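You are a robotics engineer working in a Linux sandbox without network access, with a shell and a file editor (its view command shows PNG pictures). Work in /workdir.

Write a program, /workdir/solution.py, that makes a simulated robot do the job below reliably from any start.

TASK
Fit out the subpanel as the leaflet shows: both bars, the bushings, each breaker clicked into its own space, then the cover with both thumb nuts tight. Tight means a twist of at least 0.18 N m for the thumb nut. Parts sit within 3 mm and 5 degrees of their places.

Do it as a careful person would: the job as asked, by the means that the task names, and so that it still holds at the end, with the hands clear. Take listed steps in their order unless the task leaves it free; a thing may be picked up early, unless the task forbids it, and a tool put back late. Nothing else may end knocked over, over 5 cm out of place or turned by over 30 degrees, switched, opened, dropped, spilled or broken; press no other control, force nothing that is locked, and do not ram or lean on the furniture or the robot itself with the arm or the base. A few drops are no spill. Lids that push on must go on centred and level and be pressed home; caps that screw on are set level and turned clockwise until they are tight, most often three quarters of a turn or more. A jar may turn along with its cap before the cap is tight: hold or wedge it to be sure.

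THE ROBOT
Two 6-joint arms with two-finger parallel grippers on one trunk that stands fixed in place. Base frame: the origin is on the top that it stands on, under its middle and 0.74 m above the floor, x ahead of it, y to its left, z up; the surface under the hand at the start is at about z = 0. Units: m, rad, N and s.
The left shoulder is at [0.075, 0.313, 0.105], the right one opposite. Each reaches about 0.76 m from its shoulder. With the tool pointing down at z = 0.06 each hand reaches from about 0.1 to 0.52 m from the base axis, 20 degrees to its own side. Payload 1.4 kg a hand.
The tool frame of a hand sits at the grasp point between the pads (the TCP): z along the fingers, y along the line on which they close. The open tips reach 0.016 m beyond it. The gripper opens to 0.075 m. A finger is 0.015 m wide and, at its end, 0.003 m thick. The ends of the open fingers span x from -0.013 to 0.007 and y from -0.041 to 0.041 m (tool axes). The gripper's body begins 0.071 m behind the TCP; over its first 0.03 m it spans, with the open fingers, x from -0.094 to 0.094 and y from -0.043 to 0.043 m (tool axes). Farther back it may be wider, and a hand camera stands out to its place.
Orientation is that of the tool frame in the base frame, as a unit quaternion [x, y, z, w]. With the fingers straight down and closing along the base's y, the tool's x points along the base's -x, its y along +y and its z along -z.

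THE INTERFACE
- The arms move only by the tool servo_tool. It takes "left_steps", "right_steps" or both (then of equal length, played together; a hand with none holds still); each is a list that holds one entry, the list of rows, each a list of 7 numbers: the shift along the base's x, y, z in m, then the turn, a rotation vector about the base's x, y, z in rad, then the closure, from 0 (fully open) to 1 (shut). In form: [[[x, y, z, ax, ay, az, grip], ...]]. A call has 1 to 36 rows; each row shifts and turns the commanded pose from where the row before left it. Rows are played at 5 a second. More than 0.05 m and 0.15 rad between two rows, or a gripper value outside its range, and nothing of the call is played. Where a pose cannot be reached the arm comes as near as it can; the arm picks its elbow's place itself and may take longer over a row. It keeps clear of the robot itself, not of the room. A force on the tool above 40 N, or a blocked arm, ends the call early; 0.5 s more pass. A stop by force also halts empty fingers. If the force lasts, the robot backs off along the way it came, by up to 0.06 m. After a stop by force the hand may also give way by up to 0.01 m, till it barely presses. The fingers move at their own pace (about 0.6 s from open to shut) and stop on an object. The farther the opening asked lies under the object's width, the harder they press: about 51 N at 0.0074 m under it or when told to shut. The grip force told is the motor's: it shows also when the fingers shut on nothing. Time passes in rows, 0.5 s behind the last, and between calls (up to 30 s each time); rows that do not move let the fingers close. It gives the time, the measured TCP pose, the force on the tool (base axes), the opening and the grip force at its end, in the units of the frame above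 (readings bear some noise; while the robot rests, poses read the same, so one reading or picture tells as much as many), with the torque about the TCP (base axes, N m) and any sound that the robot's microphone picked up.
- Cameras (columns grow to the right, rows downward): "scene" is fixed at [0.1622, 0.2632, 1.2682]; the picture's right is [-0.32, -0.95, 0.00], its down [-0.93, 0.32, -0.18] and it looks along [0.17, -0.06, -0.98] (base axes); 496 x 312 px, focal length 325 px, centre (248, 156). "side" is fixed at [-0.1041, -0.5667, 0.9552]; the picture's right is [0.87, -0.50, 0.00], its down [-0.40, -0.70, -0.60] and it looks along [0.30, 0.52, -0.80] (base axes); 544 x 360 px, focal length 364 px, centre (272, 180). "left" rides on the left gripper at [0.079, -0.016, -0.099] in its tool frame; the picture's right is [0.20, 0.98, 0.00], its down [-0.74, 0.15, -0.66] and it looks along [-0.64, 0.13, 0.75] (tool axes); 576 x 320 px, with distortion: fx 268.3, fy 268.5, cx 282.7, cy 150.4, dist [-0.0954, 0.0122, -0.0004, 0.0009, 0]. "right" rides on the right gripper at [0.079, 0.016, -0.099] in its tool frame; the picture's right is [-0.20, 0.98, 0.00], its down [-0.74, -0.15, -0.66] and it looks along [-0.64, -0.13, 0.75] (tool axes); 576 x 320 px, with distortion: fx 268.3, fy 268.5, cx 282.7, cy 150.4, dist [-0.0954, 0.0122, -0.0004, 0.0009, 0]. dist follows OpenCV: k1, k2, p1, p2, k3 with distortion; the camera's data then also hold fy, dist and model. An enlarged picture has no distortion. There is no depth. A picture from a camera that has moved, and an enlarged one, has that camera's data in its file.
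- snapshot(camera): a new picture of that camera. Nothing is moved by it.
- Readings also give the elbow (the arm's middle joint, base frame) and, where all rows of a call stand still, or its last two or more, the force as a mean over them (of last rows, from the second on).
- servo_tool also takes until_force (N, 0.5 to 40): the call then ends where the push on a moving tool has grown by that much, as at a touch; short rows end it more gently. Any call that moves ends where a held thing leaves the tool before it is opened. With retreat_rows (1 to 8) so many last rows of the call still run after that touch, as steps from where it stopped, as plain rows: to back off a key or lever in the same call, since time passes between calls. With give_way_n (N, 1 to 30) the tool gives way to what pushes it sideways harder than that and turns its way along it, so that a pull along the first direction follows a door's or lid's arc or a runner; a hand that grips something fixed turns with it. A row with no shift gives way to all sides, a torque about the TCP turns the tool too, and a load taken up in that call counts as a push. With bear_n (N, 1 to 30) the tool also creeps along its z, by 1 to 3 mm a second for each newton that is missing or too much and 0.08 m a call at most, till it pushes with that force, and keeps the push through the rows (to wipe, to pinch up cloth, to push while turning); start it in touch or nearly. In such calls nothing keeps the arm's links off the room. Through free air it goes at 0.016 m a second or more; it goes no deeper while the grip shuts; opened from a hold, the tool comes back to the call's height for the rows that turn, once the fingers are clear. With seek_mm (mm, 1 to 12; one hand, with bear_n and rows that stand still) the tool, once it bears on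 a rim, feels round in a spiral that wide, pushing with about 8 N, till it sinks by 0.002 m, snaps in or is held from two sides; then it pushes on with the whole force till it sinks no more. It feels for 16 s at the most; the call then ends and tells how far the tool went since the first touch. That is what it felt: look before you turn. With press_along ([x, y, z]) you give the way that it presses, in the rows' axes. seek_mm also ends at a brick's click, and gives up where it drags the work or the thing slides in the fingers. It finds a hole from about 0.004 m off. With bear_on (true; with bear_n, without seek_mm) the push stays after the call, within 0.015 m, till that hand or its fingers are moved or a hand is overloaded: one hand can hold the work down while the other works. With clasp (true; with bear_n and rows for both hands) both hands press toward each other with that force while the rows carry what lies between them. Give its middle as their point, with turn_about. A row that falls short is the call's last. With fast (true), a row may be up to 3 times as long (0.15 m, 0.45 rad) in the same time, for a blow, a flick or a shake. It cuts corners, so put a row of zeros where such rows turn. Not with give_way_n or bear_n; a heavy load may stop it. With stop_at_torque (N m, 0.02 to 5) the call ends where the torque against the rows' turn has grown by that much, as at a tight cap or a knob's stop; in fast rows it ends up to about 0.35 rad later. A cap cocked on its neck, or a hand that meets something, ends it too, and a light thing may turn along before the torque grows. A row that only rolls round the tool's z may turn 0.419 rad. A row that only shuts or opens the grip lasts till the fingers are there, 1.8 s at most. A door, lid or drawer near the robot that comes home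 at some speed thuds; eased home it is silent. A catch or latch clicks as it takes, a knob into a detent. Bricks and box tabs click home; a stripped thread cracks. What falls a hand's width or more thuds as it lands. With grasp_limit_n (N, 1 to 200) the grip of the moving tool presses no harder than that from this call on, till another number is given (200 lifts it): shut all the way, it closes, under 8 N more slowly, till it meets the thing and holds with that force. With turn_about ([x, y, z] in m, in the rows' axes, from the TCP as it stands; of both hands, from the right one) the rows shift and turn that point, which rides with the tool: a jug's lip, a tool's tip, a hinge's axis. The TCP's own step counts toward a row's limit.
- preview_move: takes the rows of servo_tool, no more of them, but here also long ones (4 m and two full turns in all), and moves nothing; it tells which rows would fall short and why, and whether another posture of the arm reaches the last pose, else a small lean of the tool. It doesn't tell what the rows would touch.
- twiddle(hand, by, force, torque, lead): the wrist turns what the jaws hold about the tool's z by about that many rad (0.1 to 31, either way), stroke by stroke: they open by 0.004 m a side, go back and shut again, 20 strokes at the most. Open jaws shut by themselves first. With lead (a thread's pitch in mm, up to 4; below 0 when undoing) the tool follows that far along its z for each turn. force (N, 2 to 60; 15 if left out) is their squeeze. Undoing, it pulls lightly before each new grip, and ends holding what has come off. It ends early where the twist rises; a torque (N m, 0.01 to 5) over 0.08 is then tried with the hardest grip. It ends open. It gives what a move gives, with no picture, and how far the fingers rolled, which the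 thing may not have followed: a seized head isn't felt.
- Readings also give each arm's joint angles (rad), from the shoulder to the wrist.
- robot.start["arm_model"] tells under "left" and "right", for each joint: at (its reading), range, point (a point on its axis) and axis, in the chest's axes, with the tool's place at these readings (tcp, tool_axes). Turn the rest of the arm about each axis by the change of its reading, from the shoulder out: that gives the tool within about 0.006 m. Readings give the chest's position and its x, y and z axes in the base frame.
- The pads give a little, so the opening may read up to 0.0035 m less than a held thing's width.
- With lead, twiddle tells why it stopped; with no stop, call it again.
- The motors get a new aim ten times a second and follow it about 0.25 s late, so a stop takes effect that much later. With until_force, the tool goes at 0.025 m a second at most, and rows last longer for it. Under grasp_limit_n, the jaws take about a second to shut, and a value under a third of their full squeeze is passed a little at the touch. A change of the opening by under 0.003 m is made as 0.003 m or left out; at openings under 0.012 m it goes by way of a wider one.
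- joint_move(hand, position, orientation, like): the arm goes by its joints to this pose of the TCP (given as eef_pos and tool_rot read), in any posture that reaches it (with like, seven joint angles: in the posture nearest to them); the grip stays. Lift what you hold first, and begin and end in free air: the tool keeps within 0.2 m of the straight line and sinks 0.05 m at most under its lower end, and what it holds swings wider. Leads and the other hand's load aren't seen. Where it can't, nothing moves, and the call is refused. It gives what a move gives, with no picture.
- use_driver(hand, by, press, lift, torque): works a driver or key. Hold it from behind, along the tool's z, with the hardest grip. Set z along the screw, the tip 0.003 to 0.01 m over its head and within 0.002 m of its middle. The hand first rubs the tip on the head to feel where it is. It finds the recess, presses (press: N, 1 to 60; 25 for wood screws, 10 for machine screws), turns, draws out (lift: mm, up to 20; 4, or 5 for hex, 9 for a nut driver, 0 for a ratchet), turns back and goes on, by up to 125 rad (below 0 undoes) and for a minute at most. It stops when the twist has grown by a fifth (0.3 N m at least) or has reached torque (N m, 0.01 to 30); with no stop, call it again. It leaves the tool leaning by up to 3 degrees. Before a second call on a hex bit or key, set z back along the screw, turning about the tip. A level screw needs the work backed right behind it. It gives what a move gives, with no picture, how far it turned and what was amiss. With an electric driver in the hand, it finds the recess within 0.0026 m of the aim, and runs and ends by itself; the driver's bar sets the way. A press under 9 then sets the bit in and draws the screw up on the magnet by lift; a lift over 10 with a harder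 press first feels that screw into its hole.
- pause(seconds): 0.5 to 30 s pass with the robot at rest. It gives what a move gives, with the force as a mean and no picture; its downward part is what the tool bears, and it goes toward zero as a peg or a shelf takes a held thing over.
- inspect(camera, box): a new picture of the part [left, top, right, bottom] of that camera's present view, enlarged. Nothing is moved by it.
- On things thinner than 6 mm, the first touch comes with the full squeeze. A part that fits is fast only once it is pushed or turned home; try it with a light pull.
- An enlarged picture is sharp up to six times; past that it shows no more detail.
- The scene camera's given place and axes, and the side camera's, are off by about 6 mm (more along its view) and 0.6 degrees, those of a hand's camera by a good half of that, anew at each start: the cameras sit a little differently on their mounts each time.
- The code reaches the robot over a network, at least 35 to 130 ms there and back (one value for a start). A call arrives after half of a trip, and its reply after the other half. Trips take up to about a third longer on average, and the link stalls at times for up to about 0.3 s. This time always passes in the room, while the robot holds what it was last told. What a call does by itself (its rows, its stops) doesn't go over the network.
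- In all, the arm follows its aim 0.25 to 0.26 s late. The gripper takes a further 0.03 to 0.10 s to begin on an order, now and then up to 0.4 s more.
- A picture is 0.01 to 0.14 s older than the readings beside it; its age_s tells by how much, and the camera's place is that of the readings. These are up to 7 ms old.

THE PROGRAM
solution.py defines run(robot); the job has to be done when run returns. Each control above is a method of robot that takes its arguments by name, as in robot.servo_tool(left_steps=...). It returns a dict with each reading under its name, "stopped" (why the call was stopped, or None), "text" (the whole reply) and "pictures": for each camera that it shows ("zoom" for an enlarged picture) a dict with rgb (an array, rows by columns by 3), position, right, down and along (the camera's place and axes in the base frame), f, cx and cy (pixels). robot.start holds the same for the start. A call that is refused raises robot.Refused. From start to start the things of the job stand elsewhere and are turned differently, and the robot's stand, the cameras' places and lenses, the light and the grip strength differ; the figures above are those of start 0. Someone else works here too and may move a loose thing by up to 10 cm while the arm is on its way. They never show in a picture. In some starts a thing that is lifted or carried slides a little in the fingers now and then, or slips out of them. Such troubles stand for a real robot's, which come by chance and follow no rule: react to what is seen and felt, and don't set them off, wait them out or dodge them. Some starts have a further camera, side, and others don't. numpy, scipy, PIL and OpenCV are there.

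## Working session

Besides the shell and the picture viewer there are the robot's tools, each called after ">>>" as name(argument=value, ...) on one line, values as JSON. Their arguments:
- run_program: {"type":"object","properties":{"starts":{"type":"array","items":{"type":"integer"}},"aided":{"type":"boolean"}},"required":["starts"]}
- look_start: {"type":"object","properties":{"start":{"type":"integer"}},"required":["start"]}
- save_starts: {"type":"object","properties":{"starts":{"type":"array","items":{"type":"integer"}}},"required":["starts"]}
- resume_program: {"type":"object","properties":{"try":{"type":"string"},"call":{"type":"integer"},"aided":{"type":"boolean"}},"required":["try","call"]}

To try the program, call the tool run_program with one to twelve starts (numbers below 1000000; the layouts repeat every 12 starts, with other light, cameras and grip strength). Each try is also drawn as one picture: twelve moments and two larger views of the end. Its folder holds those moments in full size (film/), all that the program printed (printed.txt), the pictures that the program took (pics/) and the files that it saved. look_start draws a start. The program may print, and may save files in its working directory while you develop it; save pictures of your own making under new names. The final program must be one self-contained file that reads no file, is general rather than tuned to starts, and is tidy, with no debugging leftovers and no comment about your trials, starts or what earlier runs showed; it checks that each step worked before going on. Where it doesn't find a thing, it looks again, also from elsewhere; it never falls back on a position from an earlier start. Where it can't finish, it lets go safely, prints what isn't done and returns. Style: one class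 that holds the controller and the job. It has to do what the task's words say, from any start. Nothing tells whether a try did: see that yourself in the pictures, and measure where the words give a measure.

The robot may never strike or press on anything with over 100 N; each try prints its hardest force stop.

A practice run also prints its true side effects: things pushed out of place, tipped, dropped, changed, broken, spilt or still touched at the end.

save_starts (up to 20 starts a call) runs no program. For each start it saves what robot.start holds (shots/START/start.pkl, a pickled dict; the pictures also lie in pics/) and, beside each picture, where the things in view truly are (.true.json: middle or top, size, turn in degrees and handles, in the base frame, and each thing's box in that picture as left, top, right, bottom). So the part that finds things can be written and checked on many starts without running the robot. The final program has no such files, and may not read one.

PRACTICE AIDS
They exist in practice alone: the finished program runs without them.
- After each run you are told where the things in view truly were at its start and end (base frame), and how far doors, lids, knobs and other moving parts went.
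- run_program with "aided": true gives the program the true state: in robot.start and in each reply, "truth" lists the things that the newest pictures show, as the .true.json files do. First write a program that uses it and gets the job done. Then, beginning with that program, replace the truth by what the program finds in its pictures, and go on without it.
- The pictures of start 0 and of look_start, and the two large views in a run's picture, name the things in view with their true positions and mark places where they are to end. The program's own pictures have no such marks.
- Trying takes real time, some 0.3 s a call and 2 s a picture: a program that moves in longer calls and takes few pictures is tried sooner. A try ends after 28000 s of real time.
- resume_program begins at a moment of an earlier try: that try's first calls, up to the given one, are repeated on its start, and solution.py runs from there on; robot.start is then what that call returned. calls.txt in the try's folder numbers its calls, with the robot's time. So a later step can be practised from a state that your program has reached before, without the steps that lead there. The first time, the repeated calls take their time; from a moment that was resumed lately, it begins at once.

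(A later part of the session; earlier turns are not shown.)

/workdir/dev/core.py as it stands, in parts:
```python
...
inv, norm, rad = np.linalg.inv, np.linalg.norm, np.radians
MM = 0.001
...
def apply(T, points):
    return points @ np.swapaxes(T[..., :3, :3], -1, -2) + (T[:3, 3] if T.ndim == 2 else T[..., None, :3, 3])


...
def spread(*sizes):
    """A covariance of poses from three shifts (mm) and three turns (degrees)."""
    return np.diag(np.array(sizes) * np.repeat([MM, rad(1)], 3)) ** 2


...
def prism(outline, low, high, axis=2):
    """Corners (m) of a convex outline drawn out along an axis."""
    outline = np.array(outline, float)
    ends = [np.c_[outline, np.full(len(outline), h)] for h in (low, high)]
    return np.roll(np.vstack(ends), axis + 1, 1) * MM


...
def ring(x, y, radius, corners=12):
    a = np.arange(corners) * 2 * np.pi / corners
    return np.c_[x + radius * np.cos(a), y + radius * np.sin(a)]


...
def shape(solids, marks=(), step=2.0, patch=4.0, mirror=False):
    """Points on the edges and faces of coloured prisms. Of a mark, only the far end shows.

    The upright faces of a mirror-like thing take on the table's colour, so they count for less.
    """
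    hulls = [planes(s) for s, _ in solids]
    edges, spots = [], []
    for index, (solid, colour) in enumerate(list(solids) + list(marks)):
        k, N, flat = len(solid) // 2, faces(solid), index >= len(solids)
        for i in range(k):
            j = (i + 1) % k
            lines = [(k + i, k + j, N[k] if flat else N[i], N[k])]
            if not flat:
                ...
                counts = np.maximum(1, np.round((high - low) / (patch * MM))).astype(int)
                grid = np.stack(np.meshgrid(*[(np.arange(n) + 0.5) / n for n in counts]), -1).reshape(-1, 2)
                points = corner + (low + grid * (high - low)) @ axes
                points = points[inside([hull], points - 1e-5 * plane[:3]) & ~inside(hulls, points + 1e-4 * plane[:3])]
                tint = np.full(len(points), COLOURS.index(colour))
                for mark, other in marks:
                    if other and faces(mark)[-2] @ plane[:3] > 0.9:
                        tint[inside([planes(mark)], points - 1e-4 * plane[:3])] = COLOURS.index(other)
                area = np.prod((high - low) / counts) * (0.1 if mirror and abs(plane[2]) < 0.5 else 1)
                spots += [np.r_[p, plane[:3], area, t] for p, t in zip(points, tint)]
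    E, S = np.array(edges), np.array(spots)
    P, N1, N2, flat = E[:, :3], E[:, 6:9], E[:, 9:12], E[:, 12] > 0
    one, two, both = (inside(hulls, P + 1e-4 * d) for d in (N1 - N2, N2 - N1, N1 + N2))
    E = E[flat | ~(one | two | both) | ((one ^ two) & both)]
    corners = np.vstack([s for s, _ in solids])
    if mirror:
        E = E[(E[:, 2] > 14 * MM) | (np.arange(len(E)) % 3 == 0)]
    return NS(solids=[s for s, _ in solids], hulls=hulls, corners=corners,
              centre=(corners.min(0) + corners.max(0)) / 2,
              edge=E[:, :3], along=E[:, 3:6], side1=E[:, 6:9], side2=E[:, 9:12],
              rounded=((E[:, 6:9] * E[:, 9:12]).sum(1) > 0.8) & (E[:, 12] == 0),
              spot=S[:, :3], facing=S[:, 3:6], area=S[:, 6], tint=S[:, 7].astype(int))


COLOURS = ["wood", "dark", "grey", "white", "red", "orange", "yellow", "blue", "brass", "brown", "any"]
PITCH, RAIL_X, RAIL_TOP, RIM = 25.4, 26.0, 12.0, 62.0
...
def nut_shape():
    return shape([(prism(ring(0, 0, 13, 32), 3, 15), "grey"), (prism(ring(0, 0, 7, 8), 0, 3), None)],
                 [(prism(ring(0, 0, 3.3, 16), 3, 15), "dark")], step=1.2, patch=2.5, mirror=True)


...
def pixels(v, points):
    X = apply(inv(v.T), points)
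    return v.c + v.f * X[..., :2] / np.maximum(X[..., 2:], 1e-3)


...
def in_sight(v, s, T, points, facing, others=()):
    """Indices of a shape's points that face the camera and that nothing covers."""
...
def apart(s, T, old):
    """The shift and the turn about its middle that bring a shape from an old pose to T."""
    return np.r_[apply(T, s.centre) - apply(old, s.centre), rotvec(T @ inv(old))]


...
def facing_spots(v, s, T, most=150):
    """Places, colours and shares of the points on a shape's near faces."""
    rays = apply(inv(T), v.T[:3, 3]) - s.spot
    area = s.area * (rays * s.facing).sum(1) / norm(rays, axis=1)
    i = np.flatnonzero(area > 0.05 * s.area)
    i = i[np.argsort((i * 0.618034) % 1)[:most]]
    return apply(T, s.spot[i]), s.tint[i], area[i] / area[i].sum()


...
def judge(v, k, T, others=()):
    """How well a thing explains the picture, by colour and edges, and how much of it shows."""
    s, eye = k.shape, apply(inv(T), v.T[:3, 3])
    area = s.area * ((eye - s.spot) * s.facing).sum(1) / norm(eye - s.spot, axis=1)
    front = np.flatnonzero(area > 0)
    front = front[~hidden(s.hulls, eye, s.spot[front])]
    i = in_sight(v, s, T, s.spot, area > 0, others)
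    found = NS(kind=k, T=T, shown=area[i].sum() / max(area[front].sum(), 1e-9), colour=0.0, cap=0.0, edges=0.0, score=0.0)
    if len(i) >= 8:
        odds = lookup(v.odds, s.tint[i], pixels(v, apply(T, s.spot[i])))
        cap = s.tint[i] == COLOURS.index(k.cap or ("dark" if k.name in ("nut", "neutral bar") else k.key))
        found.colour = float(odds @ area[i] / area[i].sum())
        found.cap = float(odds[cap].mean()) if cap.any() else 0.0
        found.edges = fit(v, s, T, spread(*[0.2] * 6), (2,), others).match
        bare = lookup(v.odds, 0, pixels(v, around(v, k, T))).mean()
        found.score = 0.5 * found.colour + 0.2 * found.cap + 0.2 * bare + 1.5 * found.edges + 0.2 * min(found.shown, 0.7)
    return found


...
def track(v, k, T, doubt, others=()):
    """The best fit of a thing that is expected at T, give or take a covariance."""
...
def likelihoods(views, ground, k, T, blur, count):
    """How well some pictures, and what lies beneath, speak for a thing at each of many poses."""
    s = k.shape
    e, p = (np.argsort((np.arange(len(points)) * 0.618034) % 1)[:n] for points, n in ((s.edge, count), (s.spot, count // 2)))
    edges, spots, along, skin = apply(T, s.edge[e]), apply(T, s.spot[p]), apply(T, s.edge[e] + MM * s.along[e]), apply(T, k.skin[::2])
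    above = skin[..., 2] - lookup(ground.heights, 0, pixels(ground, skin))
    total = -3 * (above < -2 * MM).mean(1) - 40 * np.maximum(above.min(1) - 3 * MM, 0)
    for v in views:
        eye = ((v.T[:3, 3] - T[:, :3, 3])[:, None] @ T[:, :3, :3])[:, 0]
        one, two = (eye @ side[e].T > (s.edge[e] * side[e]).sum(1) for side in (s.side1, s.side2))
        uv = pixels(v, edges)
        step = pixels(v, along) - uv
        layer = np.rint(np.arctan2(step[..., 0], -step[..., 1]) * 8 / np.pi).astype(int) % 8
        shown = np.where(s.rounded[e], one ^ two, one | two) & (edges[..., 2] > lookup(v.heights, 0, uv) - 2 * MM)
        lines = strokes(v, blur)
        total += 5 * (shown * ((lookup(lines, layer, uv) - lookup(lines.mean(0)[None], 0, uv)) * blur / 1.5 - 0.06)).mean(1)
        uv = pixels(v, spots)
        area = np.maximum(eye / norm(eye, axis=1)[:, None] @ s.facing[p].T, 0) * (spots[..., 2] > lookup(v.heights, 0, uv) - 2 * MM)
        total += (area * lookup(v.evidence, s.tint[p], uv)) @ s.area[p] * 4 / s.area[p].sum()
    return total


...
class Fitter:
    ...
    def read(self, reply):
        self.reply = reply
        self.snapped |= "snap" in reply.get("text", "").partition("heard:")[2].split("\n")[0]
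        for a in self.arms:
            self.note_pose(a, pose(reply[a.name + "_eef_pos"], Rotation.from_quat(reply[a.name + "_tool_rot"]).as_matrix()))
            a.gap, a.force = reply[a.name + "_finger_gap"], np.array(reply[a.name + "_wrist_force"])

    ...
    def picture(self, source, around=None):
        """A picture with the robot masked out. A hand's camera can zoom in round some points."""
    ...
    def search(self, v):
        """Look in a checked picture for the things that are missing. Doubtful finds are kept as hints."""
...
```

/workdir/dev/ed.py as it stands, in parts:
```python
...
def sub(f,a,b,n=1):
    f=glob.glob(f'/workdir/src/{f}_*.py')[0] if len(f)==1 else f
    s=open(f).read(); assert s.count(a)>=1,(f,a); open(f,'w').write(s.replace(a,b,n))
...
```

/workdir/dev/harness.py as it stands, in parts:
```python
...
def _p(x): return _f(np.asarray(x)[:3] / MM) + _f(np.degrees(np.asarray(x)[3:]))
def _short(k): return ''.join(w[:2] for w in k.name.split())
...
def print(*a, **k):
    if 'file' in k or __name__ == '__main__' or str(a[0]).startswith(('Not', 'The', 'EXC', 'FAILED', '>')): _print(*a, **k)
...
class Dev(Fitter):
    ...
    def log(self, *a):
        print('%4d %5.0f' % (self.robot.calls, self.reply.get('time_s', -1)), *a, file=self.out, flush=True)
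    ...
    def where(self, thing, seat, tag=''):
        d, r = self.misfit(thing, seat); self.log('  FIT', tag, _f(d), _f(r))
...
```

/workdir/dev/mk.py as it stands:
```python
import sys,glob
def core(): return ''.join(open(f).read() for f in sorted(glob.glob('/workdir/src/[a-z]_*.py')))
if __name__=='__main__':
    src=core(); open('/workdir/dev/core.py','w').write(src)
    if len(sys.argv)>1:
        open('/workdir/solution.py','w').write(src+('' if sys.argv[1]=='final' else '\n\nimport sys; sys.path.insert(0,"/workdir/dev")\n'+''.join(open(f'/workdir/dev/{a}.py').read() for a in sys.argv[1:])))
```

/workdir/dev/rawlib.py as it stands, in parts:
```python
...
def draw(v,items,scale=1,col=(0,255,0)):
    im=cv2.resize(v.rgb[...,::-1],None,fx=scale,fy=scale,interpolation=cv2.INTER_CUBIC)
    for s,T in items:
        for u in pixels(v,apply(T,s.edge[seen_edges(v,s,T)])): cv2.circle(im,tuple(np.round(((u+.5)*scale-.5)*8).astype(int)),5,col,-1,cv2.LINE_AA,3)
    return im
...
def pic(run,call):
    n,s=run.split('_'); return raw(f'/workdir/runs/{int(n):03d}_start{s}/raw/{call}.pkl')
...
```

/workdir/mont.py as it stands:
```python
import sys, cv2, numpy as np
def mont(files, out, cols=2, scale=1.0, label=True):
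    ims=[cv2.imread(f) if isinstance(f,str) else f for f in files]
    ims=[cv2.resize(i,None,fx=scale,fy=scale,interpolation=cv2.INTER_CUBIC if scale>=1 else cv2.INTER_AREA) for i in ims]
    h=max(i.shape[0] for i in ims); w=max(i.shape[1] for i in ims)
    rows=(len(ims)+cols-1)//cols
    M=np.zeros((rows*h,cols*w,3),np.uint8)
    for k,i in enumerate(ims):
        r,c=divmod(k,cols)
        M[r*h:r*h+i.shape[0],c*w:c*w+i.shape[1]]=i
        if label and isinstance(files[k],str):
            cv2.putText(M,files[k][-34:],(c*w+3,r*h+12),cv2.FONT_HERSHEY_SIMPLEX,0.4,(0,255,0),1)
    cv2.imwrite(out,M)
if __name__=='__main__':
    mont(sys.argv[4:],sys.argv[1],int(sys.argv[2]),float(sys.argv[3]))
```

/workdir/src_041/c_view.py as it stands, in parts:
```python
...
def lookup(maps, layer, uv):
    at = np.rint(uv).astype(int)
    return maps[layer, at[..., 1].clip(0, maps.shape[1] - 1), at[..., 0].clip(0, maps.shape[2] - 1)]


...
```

```bash
cd /workdir/dev; ls ../runs | tail -22 | tr '\n' ' '; du -sh ../runs; df -h /workdir | tail -1; cat > t_twin.py <<'EOF'
exec(open('/workdir/dev/rawlib.py').read())
import re
for run in sys.argv[2:]:
    n,s=run.split('_'); d=f'/workdir/runs/{int(n):03d}_start{s}'
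    L=open(d+'/log.txt').read().split('\n')
    for i,l in enumerate(L):
        m=re.match(r'\s*(\d+)\s+\S+ PIC (left|right) f (\d+)',l)
        if not m or int(m[3])<400: continue
        o=re.search(r'obs (\w+) (\w) ',L[i+1]+' '+L[i+2])
        if not o: continue
        v=pic(run,int(m[1]))
        c=[(k,T,w,D) for k,T,w,D in v.d.things if _short(k)==o[1] and w=={'T':'table','H':'hand','B':'box'}[o[2]]]
        if not c or c[0][0].family not in sys.argv[1]: continue
        k,T,w,D=min(c,key=lambda c:norm(pixels(v,apply(c[1],c[0].shape.centre[None]))[0]-np.array(v.blind.shape[::-1])/2))
        D=D+spread(0.5,0.5,0.5,0.6,0.6,0.6)
        f0=track(v,k,T,D); T=f0.T
        fs=[f0]+[track(v,k,T@t,D) for t in k.twins]
        tr=[t for t in v.d.truth or [] if k.name in t['name']]; cc=apply(T,k.shape.centre)
        tr=min(tr,key=lambda t:norm(cc-t['centre'])) if tr else None
        print(run,m[1],o[1],o[2],'tilt %3.0f'%np.degrees(np.arccos(T[2,2].clip(-1,1))),'true',tr and tr['tilt'],' '.join('%d/%.2f=%.0f'%(f.count,f.match,f.count*(f.match-0.4)) for f in fs))
EOF
python3 t_twin.py bar,nut,bushing 39_144 39_148
```

```text
032_start108 032_start111 032_start115 033_start134 033_start136 033_start138 033_start141 033_start142 033_start143 034_start142 035_start142 036_start142 037_start142 038_start142 039_start144 039_start146 039_start148 039_start149 039_start153 039_start154 040_start142 041_start142 5.8G	../runs
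/dev/vda        252G  7.6G   74G  10% /
39_144 72 neba T tilt   0 true 0 327/0.83=140 197/0.52=24 147/0.93=77 305/0.62=66
39_144 110 grba T tilt   1 true 0 391/0.76=141 297/0.46=17 260/0.77=95 333/0.46=19
39_144 132 grba T tilt   1 true 90 431/0.63=101 406/0.78=154 297/0.83=129 357/0.71=111
39_144 695 grba H tilt   2 true 91 220/0.59=42 192/0.87=90 133/0.78=50 172/0.90=86
39_144 717 bu T tilt   0 true 0 244/0.81=100 315/0.55=48 315/0.43=9 245/0.54=34
39_144 723 bu H tilt   0 true 0 115/0.85=51 166/0.48=13 173/0.39=-1 114/0.42=2
39_144 748 bu T tilt   1 true 0 246/0.83=106 316/0.56=50 245/0.54=33 315/0.44=11
39_144 754 bu H tilt   0 true 0 116/0.88=56 172/0.46=10 114/0.37=-4 177/0.37=-5
39_144 782 bu T tilt   0 true 0 245/0.85=110 314/0.57=54 317/0.42=5 246/0.50=24
39_144 789 bu H tilt   0 true 0 123/0.84=54 139/0.55=20 168/0.38=-3 112/0.30=-11
39_144 792 bu H tilt   0 true 0 121/0.83=52 137/0.54=19 175/0.36=-8 115/0.30=-11
39_144 800 bu T tilt   0 true 0 244/0.81=101 315/0.56=49 315/0.44=13 245/0.50=26
39_144 807 bu H tilt   1 true 0 115/0.82=49 172/0.48=14 174/0.41=2 115/0.40=0
39_144 1589 nu T tilt   0 true 0 89/0.86=41 65/0.46=4
39_144 1623 nu T tilt   0 true 0 98/0.62=22 80/0.44=4
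39_144 1629 nu H tilt   0 true 0 56/0.80=23 49/0.37=-1
39_144 1632 nu H tilt   0 true 0 55/0.82=23 50/0.24=-8
39_144 1644 nu T tilt   0 true 0 97/0.78=37 75/0.52=9
39_144 1650 nu H tilt   1 true 0 57/0.70=17 52/0.41=0
39_144 1719 nu T tilt   1 true None 95/0.85=43 63/0.67=17
39_144 1727 nu H tilt   1 true None 56/0.83=24 54/0.43=2
39_144 1788 nu T tilt   1 true None 97/0.77=36 78/0.53=10
39_144 1796 nu H tilt   0 true None 56/0.66=14 52/0.28=-6
39_144 1942 nu T tilt   0 true None 98/0.12=-27 73/0.06=-24
39_144 1950 nu H tilt   1 true 179 59/0.67=16 52/0.46=3
39_144 1953 nu H tilt   0 true 180 59/0.73=19 57/0.51=6
39_144 1961 nu T tilt   1 true None 97/0.59=19 77/0.48=6
39_144 1967 nu H tilt   1 true 180 62/0.56=10 56/0.38=-1
39_144 1973 nu H tilt   1 true 179 61/0.57=11 56/0.61=12
39_148 94 neba T tilt   0 true 0 304/0.71=93 168/0.53=23 117/0.82=49 262/0.48=20
39_148 102 neba H tilt   0 true 0 171/0.55=26 89/0.48=7 70/0.53=9 97/0.40=-0
39_148 139 grba T tilt   1 true 0 95/0.08=-31 18/0.15=-5 17/0.13=-5 17/0.12=-5
39_148 159 grba T tilt   0 true 0 383/0.69=112 303/0.43=8 250/0.71=77 357/0.40=-1
39_148 195 bu T tilt   0 true 0 233/0.88=112 275/0.57=48 245/0.42=5 264/0.42=6
39_148 202 bu H tilt   1 true 0 129/0.93=68 170/0.48=14 212/0.25=-32 229/0.19=-48
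39_148 224 bu T tilt   0 true 0 238/0.92=124 304/0.57=53 249/0.44=9 270/0.48=20
39_148 231 bu H tilt   1 true 0 133/0.88=64 177/0.46=10 212/0.27=-28 225/0.22=-40
39_148 274 bu T tilt   0 true 0 235/0.80=93 306/0.52=35 237/0.44=10 303/0.36=-11
39_148 281 bu H tilt   0 true 1 110/0.82=47 162/0.44=7 97/0.42=2 169/0.26=-23
39_148 924 nu T tilt   1 true 0 98/0.72=31 79/0.48=7
39_148 930 nu H tilt   1 true 0 56/0.68=15 54/0.31=-5
39_148 1029 nu T tilt   1 true 0 97/0.69=28 78/0.50=8
39_148 1036 nu H tilt   0 true 1 57/0.68=16 54/0.34=-3
```

```bash
cd /workdir/dev; grep -v "  mv \|PIC" ../runs/039_start144/log.txt | awk '$1>1760 && $1<2010' | grep -v "obs bo\|obs co" | cut -c1-150 | head -50; python3 - <<'EOF'
exec(open('/workdir/dev/rawlib.py').read())
ims=[cv2.resize(pic('39_144',c).rgb[...,::-1],None,fx=1,fy=1) for c in (1788,1796,1942,1950,1961,1967)]
mont.mont(ims,'/workdir/v/a.png',3,0.8)
EOF
```

```text
1761  1934   obs grba T True n368 m0.65 s0 [0.0 -0.0 0.0][-0.0 0.1 0.0] j1.84 sh1.00 
1761  1934   obs nu T True n99 m0.87 s0 [0.0 0.0 0.0][-0.0 -0.0 -0.1] j2.30 sh1.00 
1772  1946   obs grba T True n368 m0.66 s0 [0.0 -0.0 0.0][-0.0 0.1 -0.0] j1.85 sh1.00 
1772  1946   obs nu T True n99 m0.88 s0 [0.0 0.0 0.0][-0.0 -0.0 0.1] j2.32 sh1.00 
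1783  1961   obs grba T True n368 m0.66 s0 [0.0 -0.0 0.0][-0.0 0.1 -0.0] j1.85 sh1.00 
1783  1961   obs nu T True n99 m0.88 s0 [0.0 -0.0 0.0][-0.0 -0.0 0.1] j2.32 sh1.00 
1783  1961 TAKE nut left axis 1  lean 0 [184 -106 0]
1787  1974   obs nu T True n98 m0.73 s1 [-1.0 0.0 0.1][0.0 -0.0 -0.1] j1.92 sh1.00 
1788  1974   obs nu T True n97 m0.77 s2 [-0.4 -0.3 0.7][0.0 -0.2 5.7]  
1796  1984   obs nu H True n56 m0.65 s1 [0.4 0.2 1.5][0.2 -0.4 0.0]  
1796  1984   in hand vs grasp [-0.5 -0.0 -1.3][0.0 -0.3 0.0]
1798  1988   obs nu H True n57 m0.73 s0 [0.1 -0.0 -0.1][-0.0 -0.2 0.0]  
1800  1990   FIT lined [-0.0 -0.1 11.7] [-0.2 -0.1 0.2]
1801  1990   obs nu H True n57 m0.78 s0 [0.2 -0.0 -0.2][-0.0 -0.2 0.0]  
1806  1995   FIT entered [-0.7 0.8 -0.0] [0.3 -0.3 -0.1]
1809  1998   obs nu B True n98 m0.79 s1 [-0.3 0.5 -0.2][-0.1 -0.9 -0.0]  
1809  1998   FIT sits True [-0.1 0.2 -0.2] [-0.1 -0.3 -0.0]
1809  1998 == MARK done fitting the nut real 2129 cpu 221 pics 686 rss 575
1809  1998 STEP tightening the nut
1881  2148   obs nu B True n98 m0.80 s1 [-1.1 -0.2 -0.6][-0.0 -0.0 0.0]  
1881  2148   FIT sits True [-0.3 -0.0 0.3] [0.0 -0.1 -0.0]
1881  2148 == MARK done tightening the nut real 2284 cpu 221 pics 688 rss 575
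1881  2148 STEP fitting the nut
1890  2148   obs grba T True n368 m0.65 s0 [-0.0 -0.0 0.0][-0.0 0.1 -0.0] j1.84 sh1.00 
1901  2157   obs grba T True n368 m0.65 s0 [-0.0 0.0 0.0][-0.0 0.1 0.0] j1.84 sh1.00 
1912  2168   obs grba T True n368 m0.67 s0 [0.0 -0.0 0.0][-0.0 0.1 -0.0] j1.87 sh1.00 
1923  2181   obs grba T True n368 m0.66 s0 [-0.0 -0.0 0.0][-0.0 0.1 -0.0] j1.86 sh1.00 
1934  2196   obs grba T True n368 m0.65 s0 [-0.0 -0.0 0.0][-0.0 0.1 -0.0] j1.83 sh1.00 
1939  2213   ADOPT nut [401 129 -0] up [-0.0 0.0 1.0] score 2.23
1939  2213   obs nu T True n42 m0.96 s0 [0.0 0.0 -0.0][0.0 0.0 0.1] j2.22 sh0.61 
1939  2213 TAKE nut left axis 1  lean 10 [401 129 -0]
1941  2218   obs nu T None n14 m0.58 s1 [-1.1 0.9 -0.1][0.0 0.0 -0.1] j0.00 sh0.05 
1942  2218   obs nu T None n13 m0.56 s1 [-1.4 0.8 -0.1][0.0 0.0 -0.2]  
1950  2226   obs nu H True n53 m0.74 s3 [-1.2 -0.0 -2.5][-0.0 0.3 -0.0]  true-err [-4 -3 -2] tilt 179
1950  2226   in hand vs grasp [0.9 -0.1 2.2][-0.0 0.2 0.0]
1950  2226 PUT [460 147 0]
1953  2231   obs nu H True n59 m0.73 s0 [0.2 0.3 -0.7][0.1 -0.2 -0.0]  true-err [-2 -2 -3] tilt 180
1958  2236 TAKE nut left axis 1  lean 0 [459 147 0]
1960  2238   obs nu T True n97 m0.76 s1 [-0.9 -1.5 -0.5][-0.0 0.0 -0.1] j1.99 sh1.00 
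1961  2238   obs nu T True n97 m0.60 s1 [-0.0 0.2 -0.8][-0.1 0.1 -0.5]  
1967  2244   obs nu H True n62 m0.54 s4 [0.5 0.9 -2.6][-1.0 0.2 0.0]  true-err [-3 -5 -1] tilt 180
1967  2244   in hand vs grasp [-0.6 -0.1 1.8][-0.0 0.7 0.0]
1969  2248   obs nu H True n59 m0.65 s0 [0.4 0.3 -0.5][-0.1 0.1 -0.0]  true-err [-5 -5 -2] tilt 180
1971  2251   FIT lined [0.3 -0.1 11.2] [0.0 0.1 0.2]
1973  2251   SLID [1.7 1.8 -3.0][0.9 -1.0 -0.0]
1973  2251   obs nu H True n62 m0.69 s0 [0.1 0.2 -0.3][0.1 -0.2 -0.0]  true-err [-2 -3 -5] tilt 179
1978  2256   FIT entered [-0.7 1.0 2.3] [0.4 0.0 -0.1]
1981  2258   obs nu B True n97 m0.36 s7 [-2.2 -0.2 -2.5][0.3 -0.5 -0.0]  true-err [-0 -5 -5] tilt 150
1981  2258   FIT sits True [-0.9 -0.1 -1.7] [-0.0 -0.4 -0.0]
1981  2258 == MARK done fitting the nut real 2401 cpu 240 pics 747 rss 575
```

View /workdir/v/a.png

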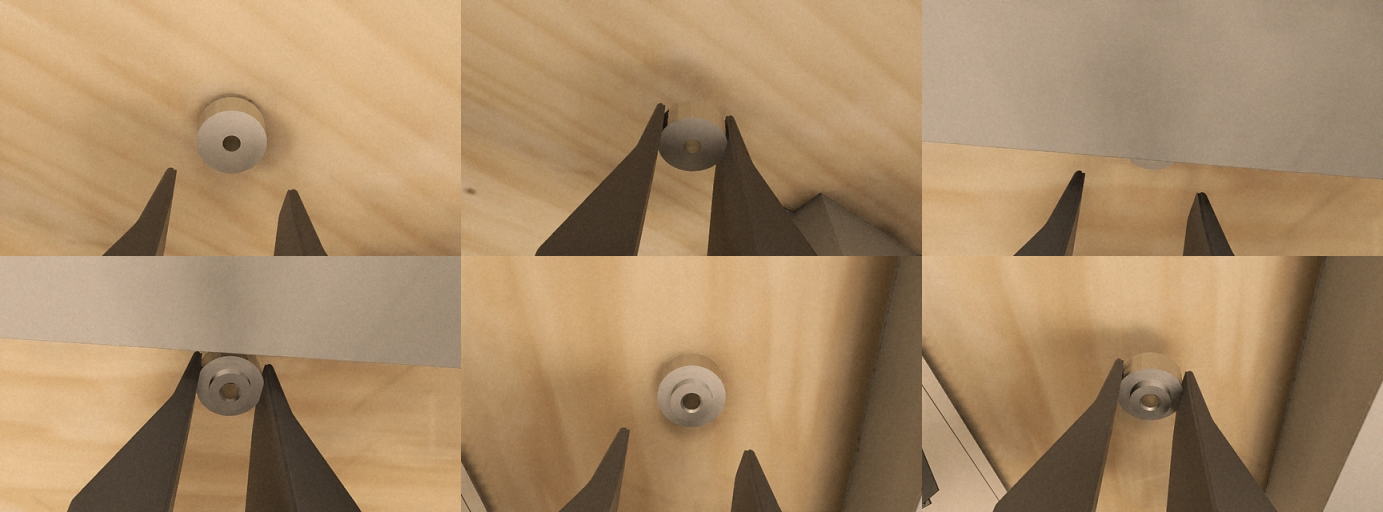

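```bash
cd /workdir/dev; cat ed.py; python3 - <<'EOF'
from ed import *
sub('b','''(prism(ring(0, 0, 7, 8), 0, 3), None)],
                 [(prism(ring(0, 0, 3.3, 16), 3, 15), "dark")], step=1.2, patch=2.5, mirror=True)''','''(prism(ring(0, 0, 7, 20), 0, 3), None)],
                 [(prism(ring(0, 0, 3.3, 16), 3, end), "dark") for end in (0, 15)], step=1.2, patch=2.5, mirror=True)''')
EOF
python3 mk.py; grep -n "E\[:, 2\] > 14" ../src/*.py; python3 t_twin.py nut 39_144 39_148
```

```text
import glob
def sub(f,a,b,n=1):
    f=glob.glob(f'/workdir/src/{f}_*.py')[0] if len(f)==1 else f
    s=open(f).read(); assert s.count(a)>=1,(f,a); open(f,'w').write(s.replace(a,b,n))
def method(f,name,new):
    """replace a whole def (method or function) by name"""
    import re
    f=glob.glob(f'/workdir/src/{f}_*.py')[0]; s=open(f).read()
    m=re.search(r'^( *)def %s\(.*?(?=\n\n+(?:\1)?[^\s]|\n\n+ {0,4}(?:def |@|# ---)|\n*\Z)'%name,s,re.S|re.M); assert m,name
    open(f,'w').write(s[:m.start()]+new.strip('\n')+s[m.end():])
../src/b_shapes.py:82:        E = E[(E[:, 2] > 14 * MM) | (np.arange(len(E)) % 3 == 0)]
39_144 1589 nu T tilt   0 true 0 89/0.86=41 71/0.49=6
39_144 1623 nu T tilt   0 true 0 98/0.62=22 87/0.40=0
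39_144 1629 nu H tilt   0 true 0 56/0.80=23 55/0.31=-5
39_144 1632 nu H tilt   0 true 0 55/0.82=23 57/0.25=-8
39_144 1644 nu T tilt   0 true 0 97/0.78=37 85/0.46=5
39_144 1650 nu H tilt   1 true 0 57/0.70=17 62/0.36=-3
39_144 1719 nu T tilt   1 true None 95/0.85=43 65/0.65=16
39_144 1727 nu H tilt   1 true None 56/0.83=24 59/0.42=1
39_144 1788 nu T tilt   1 true None 97/0.77=36 84/0.51=9
39_144 1796 nu H tilt   0 true None 56/0.66=14 58/0.25=-9
39_144 1942 nu T tilt   0 true None 98/0.12=-27 83/0.06=-28
39_144 1950 nu H tilt   1 true 179 59/0.67=16 63/0.42=1
39_144 1953 nu H tilt   0 true 180 59/0.73=19 62/0.49=6
39_144 1961 nu T tilt   1 true None 97/0.59=19 84/0.47=6
39_144 1967 nu H tilt   1 true 180 62/0.56=10 63/0.51=7
39_144 1973 nu H tilt   1 true 179 61/0.57=11 64/0.66=17
39_148 924 nu T tilt   1 true 0 98/0.72=31 86/0.46=5
39_148 930 nu H tilt   1 true 0 56/0.68=15 60/0.28=-7
39_148 1029 nu T tilt   1 true 0 97/0.69=28 84/0.33=-6
39_148 1036 nu H tilt   0 true 1 57/0.68=16 60/0.31=-6
```

```bash
cd /workdir/dev; sed -n '48,64p;134,161p' ../src/c_view.py; python3 - <<'EOF'
from ed import *
sub('b','''    """Points on the edges and faces of coloured prisms. Of a mark, only the far end shows.

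    The upright faces of a mirror-like thing take on the table's colour, so they count for less.
    """''','''    """Points on the edges and faces of coloured prisms. Of a mark, only the far end shows.

    The upright faces of a mirror-like thing take on the table's colour, so they and its lower edges count for less.
    """''')
sub('b','''                area = np.prod((high - low) / counts) * (0.1 if mirror and abs(plane[2]) < 0.5 else 1)
                spots += [np.r_[p, plane[:3], area, t] for p, t in zip(points, tint)]''','''                spots += [np.r_[p, plane[:3], np.prod((high - low) / counts), t] for p, t in zip(points, tint)]''')
sub('b','''    if mirror:
        E = E[(E[:, 2] > 14 * MM) | (np.arange(len(E)) % 3 == 0)]
    return NS(solids=[s for s, _ in solids], hulls=hulls, corners=corners,''','''    return NS(solids=[s for s, _ in solids], hulls=hulls, corners=corners, mirror=mirror,''')
sub('b','''COLOURS = ["wood"''','''def telling_areas(s, T):
    """The areas of the spots on a shape at one or more poses, as they count in a picture."""
    return s.area * np.where(s.mirror & (np.abs(T[..., 2, :3] @ s.facing.T) < 0.5), 0.1, 1)


COLOURS = ["wood"''')
sub('d','area = s.area * (rays * s.facing).sum(1) / norm(rays, axis=1)\n    i = np.flatnonzero(area > 0.05 * s.area)','slant = (rays * s.facing).sum(1) / norm(rays, axis=1)\n    area, i = telling_areas(s, T) * slant, np.flatnonzero(slant > 0.05)')
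sub('d','area = s.area * ((eye - s.spot)','area = telling_areas(s, T) * ((eye - s.spot)')
sub('d','''        total += (area * lookup(v.evidence, s.tint[p], uv)) @ s.area[p] * 4 / s.area[p].sum()''','''        total += (area * lookup(v.evidence, s.tint[p], uv) * telling_areas(s, T)[:, p]).sum(1) * 4 / s.area[p].sum()''')
EOF
```

```text
def in_sight(v, s, T, points, facing, others=()):
    """Indices of a shape's points that face the camera and that nothing covers."""
    world = apply(T, points)
    uv = pixels(v, world)
    i = np.flatnonzero(facing & (uv > 3).all(1) & (uv < np.array(v.blind.shape[::-1]) - 4).all(1))
    i = i[v.blind[uv[i, 1].astype(int), uv[i, 0].astype(int)] == 0]
    for other, place in [(s, T), *others]:
        back = inv(place)
        i = i[~hidden(other.hulls, apply(back, v.T[:3, 3]), apply(back, world[i]))]
    return i


def seen_edges(v, s, T, others=()):
    rays = apply(inv(T), v.T[:3, 3]) - s.edge
    one, two = (rays * s.side1).sum(1) > 0, (rays * s.side2).sum(1) > 0
    return in_sight(v, s, T, s.edge, np.where(s.rounded, one ^ two, one | two), others)

def strokes(v, blur):
    """For eight directions, how clearly the picture has an edge across them."""
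    if blur not in v.strokes:
        gx, gy = cv2.Sobel(v.grey, cv2.CV_32F, 1, 0) / 8, cv2.Sobel(v.grey, cv2.CV_32F, 0, 1) / 8
        xx, xy, yy = (gx * gx).sum(2), (gx * gy).sum(2), (gy * gy).sum(2)
        maps = []
        for a in np.arange(8) * np.pi / 8:
            share = (np.cos(a) ** 2 * xx + np.sin(2 * a) * xy + np.sin(a) ** 2 * yy) / (xx + yy + 40)
            maps.append(cv2.GaussianBlur((share * share * share * (v.blind == 0)).astype(np.float32), (0, 0), blur))
        v.strokes[blur] = np.array(maps)
    return v.strokes[blur]


def lookup(maps, layer, uv):
    at = np.rint(uv).astype(int)
    return maps[layer, at[..., 1].clip(0, maps.shape[1] - 1), at[..., 0].clip(0, maps.shape[2] - 1)]


def edge_scores(v, s, T, shifts, others=(), blur=1.5):
    """How well a shape's edges lie on the picture's, for each of some shifts."""
    i = seen_edges(v, s, T, others)
    if len(i) < 12:
        return np.zeros(len(shifts))
    i = i[::max(1, len(i) // 200)]
    _, n = edge_normals(v, s, T, i)
    layer = np.round(np.arctan2(n[:, 1], n[:, 0]) * 8 / np.pi).astype(int) % 8
    return lookup(strokes(v, blur), layer, pixels(v, apply(T, s.edge[i]) + shifts[:, None])).mean(1)
```

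```bash
cd /workdir/dev; python3 - <<'EOF'
from ed import *
sub('c','''    return in_sight(v, s, T, s.edge, np.where(s.rounded, one ^ two, one | two), others)''','''    height = s.edge @ T[2, :3].round()
    telling = (height > height.max() - 3.7 * MM) | (np.arange(len(height)) % 3 == 0) | (not s.mirror)
    return in_sight(v, s, T, s.edge, np.where(s.rounded, one ^ two, one | two) & telling, others)''')
EOF
python3 mk.py; python3 t_twin.py nut,bar 39_144 39_148 39_153
```

```text
39_144 72 neba T tilt   0 true 0 327/0.83=140 250/0.49=22 195/0.87=92 279/0.48=23
39_144 110 grba T tilt   1 true 0 391/0.76=141 297/0.46=17 260/0.77=95 333/0.46=19
39_144 132 grba T tilt   1 true 90 431/0.63=101 406/0.78=154 297/0.83=129 357/0.71=111
39_144 695 grba H tilt   2 true 91 220/0.59=42 192/0.87=90 133/0.78=50 172/0.90=86
39_144 1589 nu T tilt   0 true 0 92/0.86=42 153/0.46=9
39_144 1623 nu T tilt   0 true 0 102/0.62=22 164/0.31=-14
39_144 1629 nu H tilt   0 true 0 56/0.80=23 113/0.32=-9
39_144 1632 nu H tilt   0 true 0 55/0.82=23 112/0.27=-15
39_144 1644 nu T tilt   0 true 0 99/0.79=38 164/0.40=1
39_144 1650 nu H tilt   1 true 0 57/0.70=17 122/0.29=-14
39_144 1719 nu T tilt   1 true None 99/0.86=46 156/0.52=18
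39_144 1727 nu H tilt   1 true None 56/0.83=24 121/0.35=-6
39_144 1788 nu T tilt   1 true None 100/0.77=37 161/0.40=-0
39_144 1796 nu H tilt   0 true None 56/0.66=14 121/0.26=-16
39_144 1942 nu T tilt   0 true None 101/0.12=-29 163/0.08=-52
39_144 1950 nu H tilt   1 true 179 59/0.67=16 124/0.50=13
39_144 1953 nu H tilt   0 true 180 59/0.73=19 124/0.45=6
39_144 1961 nu T tilt   1 true None 100/0.59=19 161/0.47=11
39_144 1967 nu H tilt   1 true 180 62/0.56=10 125/0.51=14
39_144 1973 nu H tilt   1 true 179 61/0.57=11 127/0.54=18
39_148 94 neba T tilt   0 true 0 304/0.71=93 231/0.72=73 172/0.84=76 252/0.62=55
39_148 102 neba H tilt   0 true 0 171/0.55=26 122/0.48=9 83/0.56=13 135/0.47=9
39_148 139 grba T tilt   1 true 0 95/0.08=-31 18/0.15=-5 17/0.13=-5 17/0.12=-5
39_148 159 grba T tilt   0 true 0 383/0.69=112 303/0.43=8 250/0.71=77 357/0.40=-1
39_148 924 nu T tilt   1 true 0 102/0.72=33 161/0.35=-9
39_148 930 nu H tilt   1 true 0 56/0.68=15 122/0.26=-17
39_148 1029 nu T tilt   1 true 0 100/0.69=29 161/0.32=-13
39_148 1036 nu H tilt   0 true 1 57/0.68=16 121/0.29=-13
39_153 73 neba T tilt   0 true 0 303/0.69=87 223/0.54=31 172/0.82=71 248/0.54=35
39_153 106 grba T tilt   0 true 0 367/0.73=120 279/0.56=45 233/0.80=93 318/0.44=14
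39_153 114 grba H tilt   3 true 2 149/0.67=40 136/0.53=18 92/0.76=33 117/0.58=22
39_153 117 grba H tilt   1 true 3 141/0.72=44 116/0.59=22 90/0.88=43 116/0.57=20
39_153 125 grba T tilt   0 true 0 364/0.70=111 294/0.45=15 230/0.73=75 318/0.45=16
```

```bash
cd /workdir/dev; python3 - <<'EOF'
exec(open('/workdir/dev/rawlib.py').read())
ims=[]
for c in (1961,1953):
    v=pic('39_144',c); k,T,w,D=[t for t in v.d.things if t[0].name=='nut' and t[2]!='box'][0]
    D=D+spread(0.5,0.5,0.5,0.6,0.6,0.6); f=track(v,k,T,D); g=track(v,k,f.T@k.twins[0],D+spread(1,1,2,1,1,1)); print(g.match,_p(apart(k.shape,g.T,f.T@k.twins[0])))
    u=pixels(v,apply(f.T,k.shape.centre[None]))[0]*6
    for it in ([],[(k.shape,g.T)]):
        im=draw(v,it,6); x,y=u.astype(int); ims.append(im[y-330:y+330,x-330:x+330])
mont.mont(ims,'/workdir/v/a.png',4,0.55)
EOF
```

```text
0.4723113775253296 [0.1 1.0 1.2][0.5 -0.1 0.0]
0.5239941477775574 [0.2 0.2 2.5][0.9 0.7 -0.0]
```

View /workdir/v/a.png

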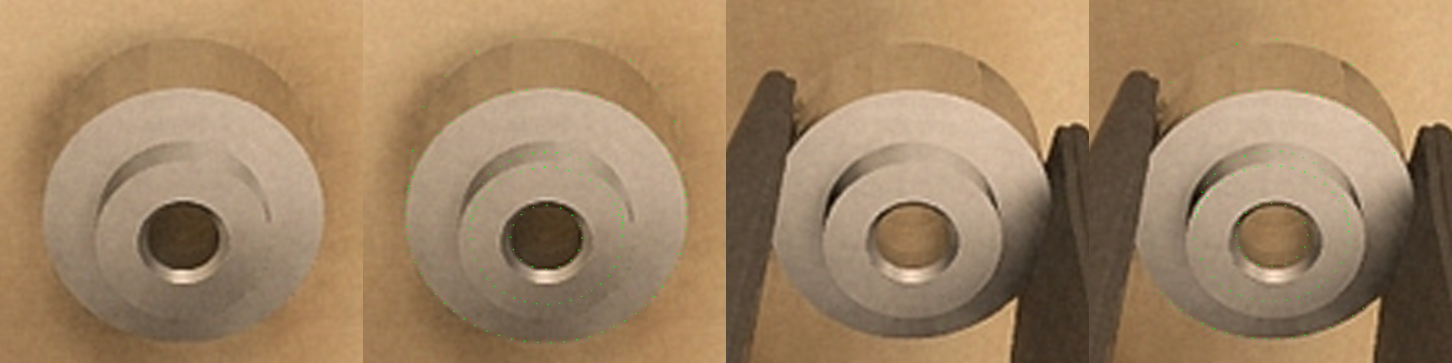

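```bash
cd /workdir/dev; python3 - <<'EOF'
from ed import *
sub('b','ring(0, 0, 7, 20), 0, 3)','ring(0, 0, 7.8, 20), 0, 3)')
sub('b','[(prism(ring(0, 0, 3.3, 16), 3, end), "dark") for end in (0, 15)]','[(prism(ring(0, 0, radius, 16), 3, end), "dark") for radius, end in ((4.1, 0), (3.3, 15))]')
EOF
python3 mk.py; python3 t_twin.py nut 39_144 39_148 39_149 39_146
```

```text
39_144 1589 nu T tilt   0 true 0 92/0.86=42 154/0.43=4
39_144 1623 nu T tilt   0 true 0 102/0.62=22 164/0.29=-18
39_144 1629 nu H tilt   0 true 0 57/0.78=22 110/0.24=-18
39_144 1632 nu H tilt   0 true 0 57/0.82=24 111/0.26=-16
39_144 1644 nu T tilt   0 true 0 99/0.79=38 162/0.42=3
39_144 1650 nu H tilt   1 true 0 57/0.70=17 124/0.31=-12
39_144 1719 nu T tilt   1 true None 99/0.86=46 161/0.42=3
39_144 1727 nu H tilt   1 true None 56/0.83=24 119/0.37=-4
39_144 1788 nu T tilt   1 true None 100/0.77=37 161/0.40=1
39_144 1796 nu H tilt   0 true None 56/0.66=14 121/0.29=-14
39_144 1942 nu T tilt   0 true None 101/0.12=-29 163/0.10=-49
39_144 1950 nu H tilt   1 true 179 59/0.67=16 124/0.62=27
39_144 1953 nu H tilt   0 true 180 59/0.73=19 124/0.65=31
39_144 1961 nu T tilt   1 true None 100/0.59=19 161/0.59=30
39_144 1967 nu H tilt   1 true 180 62/0.56=10 126/0.59=24
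39_144 1973 nu H tilt   1 true 179 61/0.57=11 126/0.56=20
39_148 924 nu T tilt   1 true 0 102/0.72=33 164/0.36=-6
39_148 930 nu H tilt   1 true 0 56/0.68=15 115/0.26=-16
39_148 1029 nu T tilt   1 true 0 100/0.69=29 161/0.34=-10
39_148 1036 nu H tilt   0 true 1 57/0.68=16 116/0.31=-10
39_149 830 nu T tilt   0 true 0 99/0.72=32 162/0.37=-5
39_149 836 nu H tilt   0 true 0 57/0.76=21 117/0.32=-10
39_149 933 nu T tilt   0 true 0 100/0.82=42 153/0.46=9
39_149 941 nu H tilt   1 true 1 62/0.88=30 112/0.47=7
39_149 944 nu H tilt   1 true 1 64/0.72=21 112/0.27=-15
39_149 954 nu T tilt   0 true 0 99/0.71=31 162/0.36=-7
39_149 960 nu H tilt   0 true 0 58/0.66=15 122/0.32=-9
39_146 1409 nu T tilt   1 true 0 101/0.75=36 162/0.39=-2
39_146 1417 nu H tilt   0 true 0 57/0.81=23 122/0.32=-9
39_146 1514 nu T tilt   0 true 0 100/0.81=41 162/0.43=5
39_146 1522 nu H tilt   0 true 0 59/0.79=23 123/0.33=-8
```

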